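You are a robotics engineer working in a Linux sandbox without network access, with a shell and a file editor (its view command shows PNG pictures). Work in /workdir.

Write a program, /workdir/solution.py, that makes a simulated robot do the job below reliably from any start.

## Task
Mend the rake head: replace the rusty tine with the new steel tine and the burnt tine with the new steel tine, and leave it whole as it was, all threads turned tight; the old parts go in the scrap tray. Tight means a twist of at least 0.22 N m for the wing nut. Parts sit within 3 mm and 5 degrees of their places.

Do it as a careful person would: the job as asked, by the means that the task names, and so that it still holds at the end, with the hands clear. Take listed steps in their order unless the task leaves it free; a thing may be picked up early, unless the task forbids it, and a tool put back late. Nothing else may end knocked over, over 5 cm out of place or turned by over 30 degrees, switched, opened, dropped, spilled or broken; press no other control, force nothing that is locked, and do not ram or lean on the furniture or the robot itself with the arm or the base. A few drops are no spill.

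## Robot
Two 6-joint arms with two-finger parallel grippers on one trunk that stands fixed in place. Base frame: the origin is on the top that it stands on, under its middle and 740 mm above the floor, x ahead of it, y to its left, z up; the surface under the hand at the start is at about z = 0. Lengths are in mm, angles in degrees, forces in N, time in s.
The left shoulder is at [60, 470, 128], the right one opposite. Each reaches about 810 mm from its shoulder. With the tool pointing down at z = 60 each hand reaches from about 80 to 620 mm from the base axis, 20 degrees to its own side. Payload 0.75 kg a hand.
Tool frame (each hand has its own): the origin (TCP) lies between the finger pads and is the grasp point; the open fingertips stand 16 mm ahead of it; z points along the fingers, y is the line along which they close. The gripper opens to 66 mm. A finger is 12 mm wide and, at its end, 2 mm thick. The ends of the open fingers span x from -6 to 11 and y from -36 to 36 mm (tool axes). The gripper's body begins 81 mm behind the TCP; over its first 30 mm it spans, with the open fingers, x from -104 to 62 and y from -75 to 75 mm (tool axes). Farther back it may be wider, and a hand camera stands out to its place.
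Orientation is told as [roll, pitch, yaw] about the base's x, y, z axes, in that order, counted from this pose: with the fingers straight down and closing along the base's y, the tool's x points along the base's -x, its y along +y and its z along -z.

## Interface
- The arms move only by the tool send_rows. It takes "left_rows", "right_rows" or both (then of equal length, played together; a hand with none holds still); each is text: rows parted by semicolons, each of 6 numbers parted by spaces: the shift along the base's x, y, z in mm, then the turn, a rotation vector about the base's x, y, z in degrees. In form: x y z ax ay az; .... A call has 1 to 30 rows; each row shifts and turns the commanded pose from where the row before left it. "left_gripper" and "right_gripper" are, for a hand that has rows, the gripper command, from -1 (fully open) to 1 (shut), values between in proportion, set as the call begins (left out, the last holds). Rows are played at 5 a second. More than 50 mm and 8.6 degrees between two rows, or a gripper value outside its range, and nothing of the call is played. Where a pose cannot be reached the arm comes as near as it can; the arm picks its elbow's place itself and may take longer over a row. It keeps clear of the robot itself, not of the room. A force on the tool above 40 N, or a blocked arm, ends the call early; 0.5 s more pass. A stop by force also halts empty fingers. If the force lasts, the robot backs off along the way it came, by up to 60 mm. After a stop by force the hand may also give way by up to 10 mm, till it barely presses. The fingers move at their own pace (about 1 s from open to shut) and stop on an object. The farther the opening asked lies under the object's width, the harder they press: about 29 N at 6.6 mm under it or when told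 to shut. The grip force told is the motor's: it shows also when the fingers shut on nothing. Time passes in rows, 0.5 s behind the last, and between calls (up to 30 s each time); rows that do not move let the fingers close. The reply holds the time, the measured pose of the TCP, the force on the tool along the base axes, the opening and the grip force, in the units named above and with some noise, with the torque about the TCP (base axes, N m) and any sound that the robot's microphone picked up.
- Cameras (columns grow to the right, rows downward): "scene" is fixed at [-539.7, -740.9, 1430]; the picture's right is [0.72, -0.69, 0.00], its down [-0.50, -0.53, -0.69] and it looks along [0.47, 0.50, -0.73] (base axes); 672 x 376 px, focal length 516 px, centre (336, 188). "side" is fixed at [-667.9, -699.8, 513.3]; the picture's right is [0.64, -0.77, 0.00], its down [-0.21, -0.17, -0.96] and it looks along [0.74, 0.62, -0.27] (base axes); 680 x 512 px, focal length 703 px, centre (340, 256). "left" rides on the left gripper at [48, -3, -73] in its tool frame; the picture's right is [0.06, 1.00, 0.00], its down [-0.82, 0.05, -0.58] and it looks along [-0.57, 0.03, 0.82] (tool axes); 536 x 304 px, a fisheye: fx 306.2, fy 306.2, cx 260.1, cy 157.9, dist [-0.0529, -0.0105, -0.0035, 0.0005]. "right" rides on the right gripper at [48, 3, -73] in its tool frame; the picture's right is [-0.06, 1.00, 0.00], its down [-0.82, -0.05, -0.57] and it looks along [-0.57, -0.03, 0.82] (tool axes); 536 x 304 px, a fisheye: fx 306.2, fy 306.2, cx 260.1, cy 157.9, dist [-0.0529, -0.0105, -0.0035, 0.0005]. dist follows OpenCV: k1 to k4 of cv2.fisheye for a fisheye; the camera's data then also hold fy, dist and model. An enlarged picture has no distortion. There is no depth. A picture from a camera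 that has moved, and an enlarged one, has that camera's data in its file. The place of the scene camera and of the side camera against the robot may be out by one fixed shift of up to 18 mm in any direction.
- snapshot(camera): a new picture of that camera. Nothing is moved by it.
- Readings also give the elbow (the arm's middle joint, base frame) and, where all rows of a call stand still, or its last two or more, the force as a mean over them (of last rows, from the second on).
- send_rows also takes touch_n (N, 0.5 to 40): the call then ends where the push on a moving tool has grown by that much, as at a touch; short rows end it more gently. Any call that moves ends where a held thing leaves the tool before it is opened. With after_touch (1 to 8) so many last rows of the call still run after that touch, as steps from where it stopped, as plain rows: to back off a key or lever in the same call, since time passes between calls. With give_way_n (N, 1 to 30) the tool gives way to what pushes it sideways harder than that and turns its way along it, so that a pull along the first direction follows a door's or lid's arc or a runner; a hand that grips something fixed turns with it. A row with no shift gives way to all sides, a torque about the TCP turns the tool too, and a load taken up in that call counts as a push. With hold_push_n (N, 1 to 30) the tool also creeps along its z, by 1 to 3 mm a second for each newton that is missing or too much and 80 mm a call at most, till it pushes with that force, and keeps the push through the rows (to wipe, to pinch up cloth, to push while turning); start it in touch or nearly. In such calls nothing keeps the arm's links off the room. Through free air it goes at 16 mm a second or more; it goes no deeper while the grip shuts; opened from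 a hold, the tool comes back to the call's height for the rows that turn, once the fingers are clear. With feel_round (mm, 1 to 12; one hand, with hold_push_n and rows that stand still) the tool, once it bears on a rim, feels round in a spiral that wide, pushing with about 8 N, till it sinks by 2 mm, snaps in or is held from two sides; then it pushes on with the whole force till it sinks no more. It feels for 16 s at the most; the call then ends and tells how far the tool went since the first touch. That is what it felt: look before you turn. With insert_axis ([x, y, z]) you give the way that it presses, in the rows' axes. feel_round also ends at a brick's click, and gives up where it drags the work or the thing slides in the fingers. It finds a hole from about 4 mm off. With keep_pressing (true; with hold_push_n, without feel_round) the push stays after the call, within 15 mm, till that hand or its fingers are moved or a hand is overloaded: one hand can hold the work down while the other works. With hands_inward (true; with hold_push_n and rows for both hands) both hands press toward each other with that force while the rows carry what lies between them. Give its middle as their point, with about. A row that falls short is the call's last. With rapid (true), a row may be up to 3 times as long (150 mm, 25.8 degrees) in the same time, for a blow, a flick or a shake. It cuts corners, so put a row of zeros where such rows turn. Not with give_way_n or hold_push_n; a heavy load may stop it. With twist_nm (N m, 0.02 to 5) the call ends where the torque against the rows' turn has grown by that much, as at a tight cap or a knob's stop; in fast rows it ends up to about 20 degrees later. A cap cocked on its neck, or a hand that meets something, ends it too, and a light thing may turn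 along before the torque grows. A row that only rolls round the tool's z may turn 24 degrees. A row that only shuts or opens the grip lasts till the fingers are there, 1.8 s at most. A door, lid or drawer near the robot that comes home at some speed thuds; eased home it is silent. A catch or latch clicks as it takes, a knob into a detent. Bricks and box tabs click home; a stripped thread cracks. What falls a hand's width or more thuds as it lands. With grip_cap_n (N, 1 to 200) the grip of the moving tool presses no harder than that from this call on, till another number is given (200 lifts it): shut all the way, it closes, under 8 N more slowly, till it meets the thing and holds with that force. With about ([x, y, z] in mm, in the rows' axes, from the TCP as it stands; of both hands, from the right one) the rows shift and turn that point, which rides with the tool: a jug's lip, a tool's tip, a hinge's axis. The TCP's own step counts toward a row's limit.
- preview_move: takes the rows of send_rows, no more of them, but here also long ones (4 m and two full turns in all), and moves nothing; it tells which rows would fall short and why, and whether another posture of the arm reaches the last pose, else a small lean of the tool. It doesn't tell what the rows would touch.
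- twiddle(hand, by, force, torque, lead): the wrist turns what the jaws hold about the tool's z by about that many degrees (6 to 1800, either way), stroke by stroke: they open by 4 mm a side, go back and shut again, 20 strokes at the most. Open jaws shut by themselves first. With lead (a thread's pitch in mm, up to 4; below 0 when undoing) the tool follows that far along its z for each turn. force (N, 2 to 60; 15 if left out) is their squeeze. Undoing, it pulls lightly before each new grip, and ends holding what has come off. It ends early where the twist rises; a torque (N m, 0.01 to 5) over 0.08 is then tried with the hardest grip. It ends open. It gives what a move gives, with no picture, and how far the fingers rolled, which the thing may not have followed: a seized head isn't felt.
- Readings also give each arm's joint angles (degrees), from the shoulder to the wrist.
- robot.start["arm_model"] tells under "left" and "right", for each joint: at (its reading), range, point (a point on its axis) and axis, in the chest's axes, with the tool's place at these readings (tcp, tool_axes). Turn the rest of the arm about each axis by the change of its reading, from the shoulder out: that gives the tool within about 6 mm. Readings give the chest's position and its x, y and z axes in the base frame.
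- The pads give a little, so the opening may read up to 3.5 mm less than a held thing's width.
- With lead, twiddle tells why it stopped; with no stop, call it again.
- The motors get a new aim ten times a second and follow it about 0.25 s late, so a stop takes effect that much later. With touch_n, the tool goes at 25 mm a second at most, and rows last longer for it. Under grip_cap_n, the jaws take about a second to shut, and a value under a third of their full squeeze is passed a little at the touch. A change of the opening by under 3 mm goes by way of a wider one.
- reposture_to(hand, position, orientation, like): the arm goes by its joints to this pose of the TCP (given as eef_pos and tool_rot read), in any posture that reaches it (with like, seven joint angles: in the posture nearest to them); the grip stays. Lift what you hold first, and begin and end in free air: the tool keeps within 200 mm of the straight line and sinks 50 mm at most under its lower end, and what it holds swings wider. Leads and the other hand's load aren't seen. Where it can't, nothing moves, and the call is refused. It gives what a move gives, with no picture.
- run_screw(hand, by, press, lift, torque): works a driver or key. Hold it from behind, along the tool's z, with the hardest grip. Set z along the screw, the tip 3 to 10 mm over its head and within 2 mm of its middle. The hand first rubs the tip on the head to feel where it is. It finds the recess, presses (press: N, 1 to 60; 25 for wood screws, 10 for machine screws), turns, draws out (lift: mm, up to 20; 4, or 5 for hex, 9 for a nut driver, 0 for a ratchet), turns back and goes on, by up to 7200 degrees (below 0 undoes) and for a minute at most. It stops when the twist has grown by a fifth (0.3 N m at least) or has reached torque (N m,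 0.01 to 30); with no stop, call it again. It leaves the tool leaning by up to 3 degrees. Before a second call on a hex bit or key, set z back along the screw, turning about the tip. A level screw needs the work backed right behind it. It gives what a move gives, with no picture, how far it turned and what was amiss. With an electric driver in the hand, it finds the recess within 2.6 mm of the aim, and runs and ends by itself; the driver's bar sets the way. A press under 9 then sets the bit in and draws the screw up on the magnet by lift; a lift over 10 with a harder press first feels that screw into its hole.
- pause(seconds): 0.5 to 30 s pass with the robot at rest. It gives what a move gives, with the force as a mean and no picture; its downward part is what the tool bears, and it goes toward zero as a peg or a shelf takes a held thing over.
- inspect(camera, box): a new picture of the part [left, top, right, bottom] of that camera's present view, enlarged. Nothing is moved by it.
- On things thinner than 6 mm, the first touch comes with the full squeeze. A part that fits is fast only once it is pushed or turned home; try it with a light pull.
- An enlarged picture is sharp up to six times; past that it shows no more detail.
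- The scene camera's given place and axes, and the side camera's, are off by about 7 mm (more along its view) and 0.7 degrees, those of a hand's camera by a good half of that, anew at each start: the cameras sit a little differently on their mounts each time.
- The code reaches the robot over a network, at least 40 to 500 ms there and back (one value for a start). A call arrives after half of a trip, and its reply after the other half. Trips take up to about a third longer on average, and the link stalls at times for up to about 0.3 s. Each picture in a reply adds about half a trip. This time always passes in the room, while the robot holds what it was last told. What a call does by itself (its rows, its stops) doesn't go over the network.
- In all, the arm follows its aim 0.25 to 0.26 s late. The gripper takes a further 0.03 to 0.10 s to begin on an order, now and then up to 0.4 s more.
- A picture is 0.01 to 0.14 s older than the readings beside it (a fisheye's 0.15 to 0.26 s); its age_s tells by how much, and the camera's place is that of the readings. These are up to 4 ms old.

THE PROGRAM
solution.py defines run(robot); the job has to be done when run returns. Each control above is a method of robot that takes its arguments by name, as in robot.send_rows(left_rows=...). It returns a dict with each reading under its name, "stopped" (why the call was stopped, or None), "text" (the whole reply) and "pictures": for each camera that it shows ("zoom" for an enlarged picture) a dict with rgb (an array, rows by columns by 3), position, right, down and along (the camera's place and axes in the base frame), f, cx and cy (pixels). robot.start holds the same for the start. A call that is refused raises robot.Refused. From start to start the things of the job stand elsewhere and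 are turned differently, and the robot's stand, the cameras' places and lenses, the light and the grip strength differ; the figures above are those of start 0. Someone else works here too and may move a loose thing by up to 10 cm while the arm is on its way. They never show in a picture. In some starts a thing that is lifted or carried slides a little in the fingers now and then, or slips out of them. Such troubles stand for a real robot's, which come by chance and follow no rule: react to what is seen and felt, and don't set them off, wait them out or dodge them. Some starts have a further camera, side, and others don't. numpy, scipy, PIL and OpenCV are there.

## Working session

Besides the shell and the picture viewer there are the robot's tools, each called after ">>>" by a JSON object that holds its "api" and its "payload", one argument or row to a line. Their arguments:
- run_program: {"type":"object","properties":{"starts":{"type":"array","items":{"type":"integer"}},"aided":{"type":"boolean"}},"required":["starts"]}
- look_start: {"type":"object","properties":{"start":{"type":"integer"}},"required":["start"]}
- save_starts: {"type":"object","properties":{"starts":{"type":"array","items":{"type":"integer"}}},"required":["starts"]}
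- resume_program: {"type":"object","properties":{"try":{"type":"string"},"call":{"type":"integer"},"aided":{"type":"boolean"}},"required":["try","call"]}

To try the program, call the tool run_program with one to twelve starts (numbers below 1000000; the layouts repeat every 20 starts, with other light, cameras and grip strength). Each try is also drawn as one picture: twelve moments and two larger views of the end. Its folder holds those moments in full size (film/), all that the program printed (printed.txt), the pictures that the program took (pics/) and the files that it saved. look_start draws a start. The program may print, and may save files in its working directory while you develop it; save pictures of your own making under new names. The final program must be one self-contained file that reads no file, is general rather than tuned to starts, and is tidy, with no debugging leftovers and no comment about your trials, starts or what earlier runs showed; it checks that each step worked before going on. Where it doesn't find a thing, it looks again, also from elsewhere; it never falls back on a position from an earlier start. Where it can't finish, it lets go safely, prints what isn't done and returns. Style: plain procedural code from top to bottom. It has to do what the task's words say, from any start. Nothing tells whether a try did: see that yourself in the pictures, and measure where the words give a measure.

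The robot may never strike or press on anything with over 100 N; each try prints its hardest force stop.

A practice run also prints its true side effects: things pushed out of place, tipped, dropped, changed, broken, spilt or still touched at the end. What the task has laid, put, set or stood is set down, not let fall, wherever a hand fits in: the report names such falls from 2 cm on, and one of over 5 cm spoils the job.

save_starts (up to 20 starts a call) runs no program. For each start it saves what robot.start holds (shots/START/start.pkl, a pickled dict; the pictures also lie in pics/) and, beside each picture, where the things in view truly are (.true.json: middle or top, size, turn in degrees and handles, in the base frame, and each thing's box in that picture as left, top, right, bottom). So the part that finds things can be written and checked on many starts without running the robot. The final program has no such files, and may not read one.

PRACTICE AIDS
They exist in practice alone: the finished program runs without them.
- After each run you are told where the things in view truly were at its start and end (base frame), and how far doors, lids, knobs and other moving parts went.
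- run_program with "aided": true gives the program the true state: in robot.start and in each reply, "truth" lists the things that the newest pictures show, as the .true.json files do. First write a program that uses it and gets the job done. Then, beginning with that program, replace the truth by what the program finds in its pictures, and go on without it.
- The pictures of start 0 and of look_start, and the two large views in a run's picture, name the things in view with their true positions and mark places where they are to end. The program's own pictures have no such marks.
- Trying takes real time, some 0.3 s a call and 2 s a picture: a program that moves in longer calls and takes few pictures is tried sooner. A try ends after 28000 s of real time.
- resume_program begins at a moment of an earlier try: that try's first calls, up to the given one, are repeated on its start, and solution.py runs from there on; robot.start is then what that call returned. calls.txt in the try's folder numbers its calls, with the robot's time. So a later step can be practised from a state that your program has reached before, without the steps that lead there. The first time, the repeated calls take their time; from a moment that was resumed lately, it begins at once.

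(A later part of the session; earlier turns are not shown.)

```bash
cd /workdir; cat src/d_move.py
```

```text
# ---------------------------------------------------------------- moving

def send(plans, **options):
    """Plays a list of commanded poses for each hand in the plans; returns why that stopped early, or None."""
    jumps = {hand: gap(ARM[hand]['command'], poses[0]) for hand, poses in plans.items()}
    count = int(max(max(norm(jump[:3]) / 48, norm(jump[3:]) / 8.4) for jump in jumps.values())) + 1
    plans = {hand: [frame(ARM[hand]['command'][:3, 3] + jump[:3] * f, rot(jump[3:] * f) @ ARM[hand]['command'][:3, :3])
                    for f in np.arange(1, count) / count] + plans[hand] for hand, jump in jumps.items()}
    for first in range(0, max(map(len, plans.values())), 30):
        parts = {hand: poses[first:first + 30] for hand, poses in plans.items()}
        rows = {hand + '_rows': '; '.join(' '.join('%.3f' % value for value in gap(a, b))
                                          for a, b in zip([ARM[hand]['command']] + part, part))
                for hand, part in parts.items()}
        reading = WORLD['robot'].send_rows(**rows, **options)
        take_reading(reading)
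        for hand, part in parts.items():
            ARM[hand].update(command=read_pose(reading, hand) if reading['stopped'] else part[-1], eased=bool(reading['stopped']))
            ARM[hand]['friction_cov'] += np.diag(np.square(FRICTION_DRIFT)) * (100 if reading['stopped'] else 1)
        if reading['stopped']:
            return reading['stopped']
    return None


def true_angles(hand):
    return ARM[hand]['angles'] + joint_errors(hand, ARM[hand]['angles'])


def lag_of(hand):
    """How far each joint stands behind its command."""
    arm = ARM[hand]
    aim = angles_for(hand, arm['command'], arm['angles'])
    return np.zeros(6) if aim is None else aim - arm['angles']


def sag_terms(hand, angles):
    pose, twists = kinematics(hand, angles)
    rise = np.linalg.solve(jacobian(twists, pose[:3, 3]), np.eye(6)[2])
    return np.column_stack([np.eye(6), np.diag(levers(hand, angles)), rise.clip(-.6, .6)])


def friction(hand, angles):
    """Each joint's sag at these angles and its dead band, as learnt from the moves so far."""
    return sag_terms(hand, angles) @ ARM[hand]['friction'][6:], ARM[hand]['friction'][:6].clip(.05)


def learn_friction(hand, way):
    """Learns from the lag of the joints that last turned a known way, or that lag more than was thought possible."""
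    arm, lag = ARM[hand], lag_of(hand)
    sag, band = friction(hand, arm['angles'])
    way = np.where(way == 0, np.sign(lag - sag) * (np.abs(lag - sag) > band), way)
    terms, cov = np.hstack([np.diag(way), sag_terms(hand, arm['angles'])])[way != 0], arm['friction_cov']
    noise = np.diag(np.square([.08, .12, .15, .12, .15, .15])[way != 0])
    gain = cov @ terms.T @ np.linalg.inv(terms @ cov @ terms.T + noise)
    arm['friction'] = arm['friction'] + gain @ (lag[way != 0] - terms @ arm['friction']).clip(-1, 1)
    arm['friction_cov'] = cov - gain @ terms @ cov


def commands(hand, path):
    """The poses to command for a path of true angles, each joint led by its friction; and how each ends up turning."""
    angles, true = ARM[hand]['angles'], true_angles(hand)
    sag, band = friction(hand, angles)
    ahead, error = ((lag_of(hand) - sag) / band).clip(-2, 2), joint_errors(hand, true)
    poses, last, run = [], angles, np.zeros(6)
    for target in path:
        target = angles + target - true - joint_errors(hand, target) + error
        way = np.sign(target - last) * (np.abs(target - last) > .015)
        ahead = np.where((way != 0) & (ahead * way < .7), way * .95, ahead)
        run = np.where(run * way < 0, 0, run) + target - last
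        poses.append(kinematics(hand, target + friction(hand, target)[0] + band * ahead)[0])
        last = target
    return poses + poses[-1:], np.sign(run) * (np.abs(run) > 1)


def follow(paths, free=False, **options):
    """Takes each hand's joints along its path of true angles; in free air that teaches their friction."""
    count, plans, ways = max(3, *map(len, paths.values())), {}, {}
    before = {hand: ARM[hand]['angles'] for hand in paths}
    for hand, path in paths.items():
        knots = np.linspace(0, len(path), count + 1)[1:]
        even = [np.interp(knots, range(len(path) + 1), joint) for joint in np.transpose([true_angles(hand), *path])]
        plans[hand], ways[hand] = commands(hand, np.transpose(even))
    stopped = send(plans, **options)
    if free and any(reading_of(hand, 'force')[2] > 14 for hand in paths):
        stopped = stopped or 'a hand bears on something'
    for hand in paths if free and not stopped else ():
        moved = ARM[hand]['angles'] - before[hand]
        learn_friction(hand, np.sign(moved) * (np.abs(moved) > .08) if count == 3 else ways[hand])
    return stopped


def relaxed(hand):
    """The command under which the large joints neither push nor pull."""
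    if ARM[hand]['eased']:
        return ARM[hand]['command']
    angles = ARM[hand]['angles']
    return kinematics(hand, angles + np.r_[friction(hand, angles)[0][:3], lag_of(hand)[3:]])[0]


def press_depth(hand):
    """How far a hand may aim beyond a surface to bear on it lightly: the nearer its shoulder, the stiffer it is."""
    return min(8, 1.5 + 4 * (norm((pose_of(hand)[:3, 3] - ARM[hand]['points'][0])[:2]) / 430) ** 3)


def jaws(opening, *hands):
    return {hand + '_gripper': 1 - opening / 33 for hand in hands}


def grip(opening, *hands):
    """Eases the arms, then opens or shuts their hands."""
    if not all(ARM[hand]['eased'] for hand in hands):
        send({hand: [relaxed(hand)] for hand in hands})
    send({hand: [ARM[hand]['command']] for hand in hands}, **jaws(opening, *hands))


def within_limits(hand, angles):
    if angles is None:
        return False
    low, high = ARM[hand]['limits'].T
    read = angles - WORLD['state'][ARM[hand]['slot']][6:12]
    return bool(np.all((read > low + [3, 3, 25, 3, 3, 3]) & (read < high - 3)))


def posture_for(hand, goal):
    """The joint angles, elbow up, at which a hand reaches a pose, or None."""
    arm = ARM[hand]
    seed = np.array([0, 15, 85, 0, 80, 0.])
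    ahead, wanted = (point - arm['points'][0] for point in (kinematics(hand, seed)[0][:3, 3], goal[:3, 3]))
    seed[0] = (np.arctan2(wanted[1], wanted[0]) - np.arctan2(ahead[1], ahead[0])) / RAD * arm['axes'][0, 2]
    seed[5] = gap(kinematics(hand, seed)[0], goal)[3:] @ kinematics(hand, seed)[1][3:, 5]
    angles = angles_for(hand, goal, seed)
    angles = None if angles is None else (angles + 180) % 360 - 180
    return angles if within_limits(hand, angles) else None


def straight(hand, angles, goal, speed):
    """The joint angles along a straight line to a goal, rolling the way that the wrist allows, or None."""
    start = kinematics(hand, angles)[0]
    across = np.cross(start[:3, 2], goal[:3, 2])
    swing = unit(across) * np.arctan2(norm(across), start[:3, 2] @ goal[:3, 2]) / RAD
    short, shift = rotvec(start[:3, :3].T @ rot(-swing) @ goal[:3, :3])[2], goal[:3, 3] - start[:3, 3]
    for roll in (short, short - 360 * np.sign(short)):
        path, count = [angles], int(max(norm(shift) / speed, np.hypot(norm(swing), roll) / 6.5)) + 1
        for f in np.arange(1, count + 1) / count:
            pose = frame(start[:3, 3] + shift * f, rot(swing * f) @ start[:3, :3] @ rot(UP * roll * f))
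            path.append(angles_for(hand, pose, path[-1]))
            if not within_limits(hand, path[-1]):
                break
        else:
            return path[1:]
    return None


def route(hand, goals, speed):
    path = [true_angles(hand)]
    for goal in goals:
        leg = straight(hand, path[-1], goal, speed)
        if leg is None:
            return None
        path += leg
    return path[1:]


def require(condition, complaint):
    if not condition:
        raise RuntimeError(complaint)


def move(*goals, speed=12, **options):
    """Moves hands in straight lines; each goal holds a true pose for each of them. Returns why it stopped, or None."""
    paths = {hand: route(hand, [goal[hand] for goal in goals], speed) for hand in goals[0]}
    require(all(paths.values()), 'a hand cannot reach its goal')
    return follow(paths, **options)


def lift(height, *hands, speed=12):
    return move({hand: raised(pose_of(hand), height) for hand in hands}, speed=speed)


def correction(hand, goal, point, tolerance):
    """The angles that bring a point of the tool to where it is in the goal, by the wrist if that will do; or None."""
    angles = true_angles(hand)
    pose, twists = kinematics(hand, angles)
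    error = np.r_[apply(goal, point) - apply(pose, point), gap(pose, goal)[3:]]
    if norm(error[:2]) < tolerance and abs(error[2]) < 1 + tolerance and norm(error[3:5]) < 1.5 and abs(error[5]) < 1.2:
        return None
    step = np.zeros(6)
    joints, rows = ([3, 4, 5], [0, 1, 5]) if abs(error[2]) < .8 + tolerance else ([1, 3, 4, 5], [0, 1, 2, 5])
    effect = jacobian(twists, apply(pose, point))
    step[joints] = np.linalg.solve(effect[np.ix_(rows, joints)], error[rows])
    if norm((error - effect @ step)[3:5]) < 1.2 and norm(error[:3]) < 8:
        return [angles + step]
    path = route(hand, [goal], 12)
    require(path, 'a hand cannot reach its goal')
    return path


def settle(goals, point=(0, 0, 0), tolerance=.6):
    """Brings each hand exactly to its goal, as judged at a point of the tool."""
    for _ in range(6):
        paths = {hand: path for hand, goal in goals.items() if (path := correction(hand, goal, point, tolerance))}
        if not paths:
            break
        require(not follow(paths, free=True), 'a hand met something')


def set_down(goals):
    """Lowers hands till what they hold has just reached the table."""
    for _ in range(3):
        if move({hand: raised(goal, -1) for hand, goal in goals.items()}, speed=4) or all(
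                pose_of(hand)[2, 3] < goal[2, 3] + 2.5 or reading_of(hand, 'force')[2] > 8 for hand, goal in goals.items()):
            break


def load_of(hand):
    """Points on a hand and on what it carries, in the tool's frame."""
    into = inverse(pose_of(hand))
    return np.vstack([apply(into @ pose_of(name), thing['shape']['hull']) for name, thing in THING.items()
                      if carrier_of(name) == hand and len(thing['shape']['hull'])])


def obstacles(hand, leave_out=()):
    return solids([name for name in THING if carrier_of(name) == hand] + list(leave_out)).values()


def travel(hand, goal, speed=35, **options):
    """Takes a hand through free air to a goal, by the simplest way that keeps clear of all things."""
    start, load, bodies = pose_of(hand), load_of(hand), obstacles(hand)
    margin = min(20, *(distance_to(bodies, apply(pose, load)).min() - 1.5 for pose in (start, goal)))
    ways = []
    stay, back, home = frame(), frame((-80, 0, 0)), frame((30, 110 * side_of(hand), 0))
    for first, last in ((stay, stay), (back, stay), (stay, back), (home, stay), (stay, home), (back, back), (home, home)):
        for height in (0, 170, 210, 250, 300):
            leave, arrive = (raised(pose, max(0, height - pose[2, 3])) for pose in (start, goal))
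            stops = [start, leave, first @ leave, last @ arrive, arrive, goal]
            ways.append([b for a, b in zip(stops, stops[1:]) if b is goal or norm(gap(a, b)) > 1])
    best = (-1, None)
    for way in ways:
        path = route(hand, way, speed)
        if path:
            poses = [kinematics(hand, (a + b) / 2)[0] for a, b in zip(path, path[1:])] + [goal]
            best = max(best, (min(distance_to(bodies, apply(pose, load)).min() for pose in poses), path), key=lambda b: b[0])
            if best[0] >= margin:
                break
    room, path = best
    require(path and room >= min(margin, 5), 'the %s hand has no free way' % hand)
    require(not follow({hand: path}, free=True, **options), 'the %s hand was stopped on its way' % hand)


def roll(hand, degrees, opening, wait, start, **options):
    """Turns the last joint alone from a commanded start, anticlockwise from above, after so many rows for the jaws."""
    count = int(abs(degrees) / 23) + 1
    poses = [start @ frame(rotation=rot(-UP * degrees * f)) for f in np.arange(1, count + 1) / count]
    return send({hand: [start] * wait + poses}, **jaws(opening, hand), **options)
```

```bash
cd /workdir; cat src/e_bearings.py src/f_nuts.py
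```

```text
# ---------------------------------------------------------------- getting one's bearings

def side_of(hand):
    return np.sign(ARM[hand]['points'][0][1])


def other(hand):
    return HANDS[1 - HANDS.index(hand)]


def nearest_hand(point):
    return min(HANDS, key=lambda hand: norm((point - ARM[hand]['points'][0])[:2]))


def on_rake(y, z):
    return apply(pose_of('rake'), (0, y, z))


def pointing_down(position, yaw=0., lean=0.):
    """A pose of the tool; its wrist may lean to the camera's side."""
    return upright(position, yaw) @ frame(rotation=rot((0, -lean, 0)) @ DOWN)


def heading(direction):
    return np.arctan2(direction[1], direction[0]) / RAD


def stand_aside(hand):
    """Takes a hand up to its own side, out of the other's way."""
    goal = pointing_down((260, 340 * side_of(hand), 290))
    if norm(gap(pose_of(hand), goal)[:3]) > 30:
        travel(hand, goal)


def lookouts(hand):
    """Views of the table from one high place after another."""
    for x, y, yaw in ((235, 230, 0), (235, 120, 0), (260, 400, 0), (280, 300, -90), (280, 250, 90), (330, 250, 180)):
        if y < 200:
            stand_aside(other(hand))
        travel(hand, pointing_down((x, y * side_of(hand), 315), yaw * side_of(hand)))
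        yield take(hand)


def look_down_on(hand, point, height):
    """A picture from above a point, or from as near to that as the hand reaches."""
    stand_aside(other(hand))
    towards = unit((ARM[hand]['points'][0] - point) * [1, 1, 0])
    poses = (pointing_down(point * [1, 1, 0] + towards * back + (-25, 0, height)) for back in range(0, 400, 20))
    pose = next((pose for pose in poses if posture_for(hand, raised(pose, 10)) is not None), None)
    require(pose is not None, 'there is no place to look from')
    travel(hand, pose)
    return look(hand)


def find_rake(view):
    """Finds the whole rake on its stand in a hand's picture, and with it the errors of that hand."""
    before, seen = memory(), search(view, 'stand', STAND, np.arange(-180, 180, 3))
    if seen is not None and 'stand' not in THING:
        note('stand', STAND, None, seen, [50, 50, 0, 0, 0, 20])
        note('rake', RAKE, 'stand', frame(), [.7, .7, .1, 0, 0, .1])
        note('strip', STRIP, 'rake', frame(UP * STRIP_SEAT), [.4, .4, .1, 0, 0, .1])
        for y in STUDS:
            note(('nut', y), NUT, 'rake', frame((0, y, NUT_SEAT)), [0, 0, .3, 0, 0, 0])
    if seen is not None and best_fit(view, ['stand', 'rake', 'strip'], [seen @ frame((0, y, 0)) for y in (0, -16, 16, -32, 32)]):
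        return True
    recall(before)
    return False


def find_block(view):
    before, seen = memory(), search(view, 'block', BLOCK, np.arange(-45, 45, 6))
    if seen is not None:
        note('block', BLOCK, None, seen, [50, 50, 0, 0, 0, 90])
        if best_fit(view, ['block'], [seen @ upright((0, 0, 0), yaw) for yaw in (0, 90, -15, 15, 75, 105)]):
            return True
    recall(before)
    return False


def find_tray(view):
    seen = search(view, 'tray', TRAY, np.arange(-45, 45, 5))
    if seen is not None:
        note('tray', TRAY, None, seen)
    return seen is not None


def find_others(view):
    """Looks for the tray and the block of new tines, as far as they are still missing; returns whether both are known."""
    return all(['tray' in THING or find_tray(view), 'block' in THING or find_block(view)])


def survey():
    """Finds the rake with each hand's camera, and the tray and the block with either."""
    for hand in HANDS:
        view = next((view for view in lookouts(hand) if find_fingers(view) and find_rake(view)), None)
        require(view, 'the %s hand does not see the rake' % hand)
        known = find_others(view)
    for hand in HANDS:
        known = known or any(fit(view, ['stand', 'rake', 'strip']) and find_others(view) for view in lookouts(hand))
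    require(known, 'the scrap tray or the new tines are not to be seen')


def views_round(point):
    """Pictures from above a point, and then of the whole table."""
    nearest = nearest_hand(point)
    yield look_down_on(nearest, point * [1, 1, 0] + (-40 if point[0] > 170 else 130 - point[0], 0, 0), 290)
    for hand in (nearest, other(nearest)):
        for view in lookouts(hand):
            fit(view, ['stand', 'rake'])
            yield view


def find_again(name, seats):
    """Finds a lost nut or tine: in the seat (carrier, poses, floor) that it was over, or lying somewhere."""
    form, last = THING[name]['shape'], pose_of(name)[:3, 3]
    for on, poses, floor in seats:
        place = (pose_of(on) @ poses[0])[:3, 3]
        if norm((place - last)[:2]) < 20:
            hand = nearest_hand(place)
            look_down_on(hand, place, 235)
            view = take(hand, place)
            pose = spot(view, form, [pose_of(on) @ pose for pose in poses], [2.5, 2.5, 1, 1.5, 1.5, 10], floor)
            if pose is not None:
                seen = inverse(pose_of(on)) @ pose
                return note(name, form, on, upright((*poses[0][:2, 3], seen[2, 3]), yaw_of(seen)))
    length = np.ptp(form['hull'], axis=0).max()
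    for view in views_round(last):
        places = [place for place, size in oddities(view) if .5 * length < size < 1.4 * length and 0 < place[0, 3] < 600]
        for place in sorted(places, key=lambda place: norm((place[:3, 3] - last)[:2]))[:3]:
            closer = take(view['hand'], place[:3, 3], int(length) + 30)
            pose = spot(closer, form, [place @ rest for rest in form['rests']], [3, 3, 3, 3, 3, 6])
            if pose is not None:
                return put(name, None, pose)
    require(False, 'a part is nowhere to be seen')


# ---------------------------------------------------------------- holding things

PINCH = np.array([2.8, 0, 11])  # the point of the tool at which the very tips of the fingers hold a thing


def opening_of(hand):
    return reading_of(hand, 'gripper_width')


def holds(hand, form):
    return abs(opening_of(hand) - form['grip']) < 2.8 and reading_of(hand, 'grasp_force') > 3


def carried_by(hand):
    return [name for name, thing in THING.items() if thing['on'] == hand and 'grip' in thing['shape']]


def expect(name, seen, complaint):
    """Gives a thing up for lost unless it was seen."""
    if not seen:
        lose(name)
    require(seen, complaint)


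def pitch_of(held):
    """The lean of the tool at which a part that it holds like this stands upright."""
    return np.arctan2(-held[0, 2], -held[2, 2]) / RAD


def pitched(pose, height, pitches):
    """A held part's pose, and that pose as it would be after swinging about the line between the jaws."""
    pivot = apply(pose, UP * height)
    return [frame(pivot, rot((0, pitch, 0))) @ frame(-pivot) @ pose for pitch in pitches]


def in_hand(hand, name):
    return inverse(pose_of(hand)) @ pose_of(name)


def carried_to(hand, name, goal):
    """The tool's pose that puts the thing in the hand at a goal."""
    return goal @ inverse(in_hand(hand, name))


def best_pose(hand, poses, leave_out=(), clear=40):
    """Of some poses for the tool, the one with room round it for which the wrist rolls least, or None."""
    load, bodies, ranked = load_of(hand), obstacles(hand, [*leave_out, other(hand) + ' body', other(hand) + ' fingers']), []
    for pose in poses:
        angles = posture_for(hand, pose)
        if angles is not None and posture_for(hand, raised(pose, clear)) is not None:
            ranked.append((min(20, distance_to(bodies, apply(pose, load)).min()) - abs(angles[5]) / 90, len(ranked), pose))
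    return max(ranked)[2] if ranked else None


def parking_place(hand, near):
    """A spot of the table before the rake with room for a part and, higher up, for the hand."""
    bodies = [*obstacles(hand, [other(hand) + ' body', other(hand) + ' fingers']), (inverse(strip_place()), STRIP['boxes'])]
    places = table_grid(0, 15).reshape(-1, 3)
    span = norm((places - ARM[hand]['points'][0])[:, :2])
    places = places[(span > 215) & (span < 470) & (places[:, 0] > 40) & (places[:, 0] < pose_of('stand')[0, 3] - 60)
                    & (np.abs(places[:, 1]) < 400)]
    room = np.minimum(distance_to(bodies, places) - 55, distance_to(bodies, places + UP * 125) - 125).clip(max=0)
    return places[(room - .02 * norm(places - near)).argmax()]


def strip_place():
    """Where the keeper strip is to lie meanwhile: alongside the rake and midway between the arms."""
    stand = pose_of('stand')
    return upright(apply(stand, (-125, inverse(stand)[1, 3], 0)), yaw_of(stand))


# ---------------------------------------------------------------- the wing nuts

NUT_OPEN = 54   # the opening that clears the wings
NUT_GRIP = 18   # the TCP's height over the nut's foot
WING_TIPS = 14  # their height over it
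THREAD = 8.4    # how far a nut rises before it is off the thread


def nut_grasps(nut, height=0):
    """The tool's poses with the jaws at a nut's wing tips; for one on its side the hand leans along with it."""
    pose = pose_of(nut)
    if tilt_of(pose) < 45:
        return [pointing_down(pose[:3, 3] + UP * (NUT_GRIP + height), yaw_of(pose) + flip) for flip in (0, 180)]
    place = [*apply(pose, UP * WING_TIPS)[:2], apply(pose, NUT['contour'][:, :3])[:, 2].min() + 7.5 + height]
    return [pointing_down(place, heading(-pose[:, 2]), 45) @ frame(-PINCH)]


def nearest_nut_grasp(hand, nut, height=0):
    return min(nut_grasps(nut, height), key=lambda pose: norm(gap(pose_of(hand), pose)[3:]))


def nut_height(nut):
    return (inverse(pose_of('rake')) @ pose_of(nut))[2, 3] - NUT_SEAT


def see_nut(view, nut):
    """Finds a nut near its noted place, at any heading; on its stud it also tells the filter where the rake is."""
    start = pose_of(nut)
    guesses = [upright(start[:3, 3], yaw) @ frame(rotation=start[:3, :3]) for yaw in range(0, 180, 30)]
    if whereabouts(nut) != 'rake':
        return see(view, nut, guesses, [2.5, 2.5, 2, 3, 3, 10])
    pose = spot(view, NUT, guesses, [2.5, 2.5, 1.5, 0, 0, 10])
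    if pose is not None:
        confirm(view, nut, (0, 0, 0), pose[:3, 3], 1.5)
        THING[nut]['pose'] = THING[nut]['pose'] @ upright((0, 0, 0), yaw_of(pose) - yaw_of(start))
    return pose is not None


def see_held_nut(view, nut):
    hand = view['hand']
    guesses = [pose_of(hand) @ pose for pose in pitched(THING[nut]['pose'], WING_TIPS, (0, 15, -15, 30, -30, 45, -45))]
    require(holds(hand, NUT) and see(view, nut, guesses, [2, .7, 2.5, 2, 6, 6]), 'a wing nut does not show in the jaws')


def find_nut(nut):
    if whereabouts(nut) == 'lost':
        poses = [upright((0, nut[1], NUT_SEAT + height), yaw) for height in (8, 4, 0) for yaw in range(0, 180, 30)]
        find_again(nut, [('rake', poses, -1)])
        loosen(nut, [0, 0, 1, 0, 0, 0])


def reach_round_nut(hand, nut, grasp):
    """Brings the open jaws from above to either side of a nut's wing tips."""
    stand_aside(other(hand))
    travel(hand, raised(grasp, 45), **jaws(NUT_OPEN, hand))
    expect(nut, see_nut(look(hand), nut), 'a wing nut is not where it was')
    settle({hand: nearest_nut_grasp(hand, nut, 28)}, tolerance=1.5)
    require(not move({hand: nearest_nut_grasp(hand, nut, 1)}, speed=7, free=True), 'a hand met something at a wing nut')
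    centre_on_nut(hand, nut)


def centre_on_nut(hand, nut):
    loosen('rake', [.3, .3, .05, 0, 0, .05])
    expect(nut, see_nut(look(hand), nut), 'a wing nut does not show between the jaws')
    settle({hand: nearest_nut_grasp(hand, nut)}, tolerance=.7)


def wrist_roll(hand, angles=None):
    """The last joint's angle, counted anticlockwise from above."""
    angles = ARM[hand]['angles'] if angles is None else angles
    return angles[5] * np.sign(kinematics(hand, angles)[1][5, 5])


def rolled_most_nearly(hand, poses, degrees):
    rolls = [(abs(wrist_roll(hand, angles) - degrees), k) for k, pose in enumerate(poses)
             if (angles := posture_for(hand, pose)) is not None]
    require(rolls, 'a stud is out of reach')
    return poses[min(rolls)[1]]


def stroke(hand, nut, way, press=0, **options):
    """Grips a nut and turns it as far as the wrist's quarter turn that way; returns why that stopped early, or None."""
    before = wrist_roll(hand)
    stopped = roll(hand, way * 90 - before, 0, 2, raised(relaxed(hand), -press), **options)
    turned = (wrist_roll(hand) - before) * (opening_of(hand) > 30)
    rise = np.clip(PITCH * turned / 360, -max(nut_height(nut), 0), max(THREAD + 1 - nut_height(nut), 0))
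    THING[nut]['pose'] = THING[nut]['pose'] @ upright(UP * rise, turned)
    loosen(nut, [0, 0, .15 if way > 0 else .4, 0, 0, 0])
    return stopped


def swing_back(hand, way):
    roll(hand, -way * 180, NUT_OPEN, 1, relaxed(hand))


def unscrew(hand, nut):
    """Turns a nut off its stud and lifts it clear."""
    reach_round_nut(hand, nut, rolled_most_nearly(hand, nut_grasps(nut), -60))
    risen = nut_height(nut)
    for count in range(1, 30):
        before = nut_height(nut)
        stroke(hand, nut, 1)
        risen, held = risen + nut_height(nut) - before, holds(hand, NUT)
        if held and (risen > THREAD or nut_height(nut) > THREAD + .8) and lift_nut(hand, nut):
            return
        swing_back(hand, 1)
        if count in (1, 4, 8) or not held or risen > THREAD - .7:
            centre_on_nut(hand, nut)
    require(False, 'a wing nut does not come off')


def lift_nut(hand, nut):
    """Pulls lightly at a nut and lifts it if it is off the thread; else leaves the hand where it was."""
    start, pull = pose_of(hand), 3 + press_depth(hand)
    lift(pull, hand, speed=3)
    if pose_of(hand)[2, 3] - start[2, 3] < .4 * pull:
        move({hand: start}, speed=5)
        return False
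    note(nut, NUT, hand, frame(UP * NUT_GRIP, DOWN))
    move({hand: raised(start, 32)}, speed=8)
    see_held_nut(look(hand), nut)
    return True


def standing_pose(nut, place, yaw):
    """The tool's pose that sets the nut in it on the table, as nearly upright as the hand may lean there."""
    held = THING[nut]['pose']
    tool = pointing_down((0, 0, 0), yaw, np.clip(pitch_of(held), -32, 45))
    points = apply(tool @ held, NUT['contour'][:, :3])
    return frame(place - [*(tool @ held)[:2, 3], points[:, 2].min()]) @ tool


def park_nut(hand, nut):
    """Stands the nut in the hand on the table."""
    stand_aside(other(hand))
    place = parking_place(hand, on_rake(nut[1], 0))
    tool = best_pose(hand, [standing_pose(nut, place, yaw) for yaw in range(0, 360, 30)])
    require(tool is not None, 'there is no room to put a wing nut down')
    travel(hand, raised(tool, 40))
    see_held_nut(look(hand), nut)
    tool = standing_pose(nut, place, yaw_of(tool))
    settle({hand: raised(tool, 14)}, tolerance=2)
    set_down({hand: tool})
    require(holds(hand, NUT), 'a wing nut has left the jaws')
    grip(NUT_OPEN, hand)
    put(nut, None, upright(pose_of(nut)[:3, 3] * [1, 1, 0], yaw_of(pose_of(nut))))
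    lift(40, hand)
    expect(nut, see_nut(look(hand), nut) and tilt_of(pose_of(nut)) < 15, 'a wing nut does not stand where it was put')


def pick_up_nut(hands, nut):
    """Takes a loose nut with the first of these hands that reaches it."""
    grasps = [(hand, grasp) for hand in hands if (grasp := best_pose(hand, nut_grasps(nut), [nut])) is not None]
    require(grasps, 'a wing nut is out of reach')
    hand, grasp = grasps[0]
    reach_round_nut(hand, nut, grasp)
    held = inverse(nearest_nut_grasp(hand, nut)) @ pose_of(nut)
    grip(0, hand)
    expect(nut, holds(hand, NUT), 'the jaws missed a wing nut')
    note(nut, NUT, hand, held)
    lift(40, hand)
    see_held_nut(look(hand), nut)


def take_nut_off(y):
    hand, nut = nearest_hand(on_rake(y, 0)), ('nut', y)
    find_nut(nut)
    if whereabouts(nut) == 'rake':
        unscrew(hand, nut)
    elif whereabouts(nut) == 'table':
        pick_up_nut([hand, other(hand)], nut)
    park_nut(whereabouts(nut), nut)


def slip_nut_over(hand, nut, y):
    """Brings the nut in the hand over a stud, lowers it onto the start of the thread and lets go."""
    above = on_rake(y, STUD_TOP + 24 + NUT_GRIP)
    stand_aside(other(hand))
    travel(hand, rolled_most_nearly(hand, [pointing_down(above, yaw) for yaw in range(0, 360, 15)], 90))
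    yaw = yaw_of(pose_of(nut))
    at = lambda height: {hand: carried_to(hand, nut, upright(on_rake(y, STUD_TOP + height), yaw))}
    for _ in range(3):
        for last in (False, True):
            view = look(hand)
            see_held_nut(view, nut)
            require(anchor(view, 'rake', STUD, (0, y, STUD_TOP), NUT_SEAT) or not last, 'a stud does not show')
            settle(at(5 if last else 22), in_hand(hand, nut)[:3, 3], .4 if last else 1.2)
        move(at(-6 - press_depth(hand)), speed=3)
        for degrees in (-30, 30, 0):
            see_held_nut(look(hand), nut)
            if nut_height(nut) < STUD_TOP - NUT_SEAT - 3:
                grip(NUT_OPEN, hand)
                seated = upright((0, y, NUT_SEAT + 8), yaw_of(pose_of(nut)) - yaw_of(pose_of('rake')))
                return note(nut, NUT, 'rake', seated, [0, 0, 1, 0, 0, 0])
            roll(hand, degrees, 0, 0, ARM[hand]['command'])
        move(at(22), speed=8)
    require(False, 'a wing nut does not go onto its stud')


def twist_of(hand):
    return reading_of(hand, 'wrist_torque')[2]


def run_down(hand, nut):
    """Turns a nut down its stud till the twist rises; returns the twist that the wrist's own friction gives."""
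    idle = []
    for count in range(1, 24):
        if stroke(hand, nut, -1, press_depth(hand) + 2 if nut_height(nut) > 6 else 2, twist_nm=.13):
            return np.median(idle) if idle else .1
        idle.append(twist_of(hand))
        held = holds(hand, NUT)
        swing_back(hand, -1)
        if count % 3 == 1 or not held or nut_height(nut) < .8:
            centre_on_nut(hand, nut)
    return None


def tighten(hand, idle):
    """Turns on by small steps till the twist is safely over what the task asks."""
    twists = []
    while len(twists) < 2 or np.mean(twists[-2:]) < .31:
        require(len(twists) < 20 and opening_of(hand) > 30, 'a wing nut does not come tight')
        roll(hand, -3, 0, 0, ARM[hand]['command'])
        twists.append(twist_of(hand) - idle)
    grip(NUT_OPEN, hand)
    lift(35, hand)


def put_nut_on(y):
    hand, nut = nearest_hand(on_rake(y, 0)), ('nut', y)
    find_nut(nut)
    if whereabouts(nut) == 'table':
        pick_up_nut([hand, other(hand)], nut)
    if whereabouts(nut) in HANDS and (whereabouts(nut) != hand or tilt_of(THING[nut]['pose']) < 165):
        park_nut(whereabouts(nut), nut)
        pick_up_nut([hand], nut)
    if whereabouts(nut) == hand:
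        slip_nut_over(hand, nut, y)
        centre_on_nut(hand, nut)
    else:
        reach_round_nut(hand, nut, rolled_most_nearly(hand, nut_grasps(nut), 60))
    idle = run_down(hand, nut)
    if idle is not None:
        tighten(hand, idle)
        expect(nut, see_nut(look(hand), nut), 'a wing nut does not show on its stud')
    if idle is None or nut_height(nut) > 3.5:
        unscrew(hand, nut)
        require(False, 'a wing nut did not go down its stud')
```

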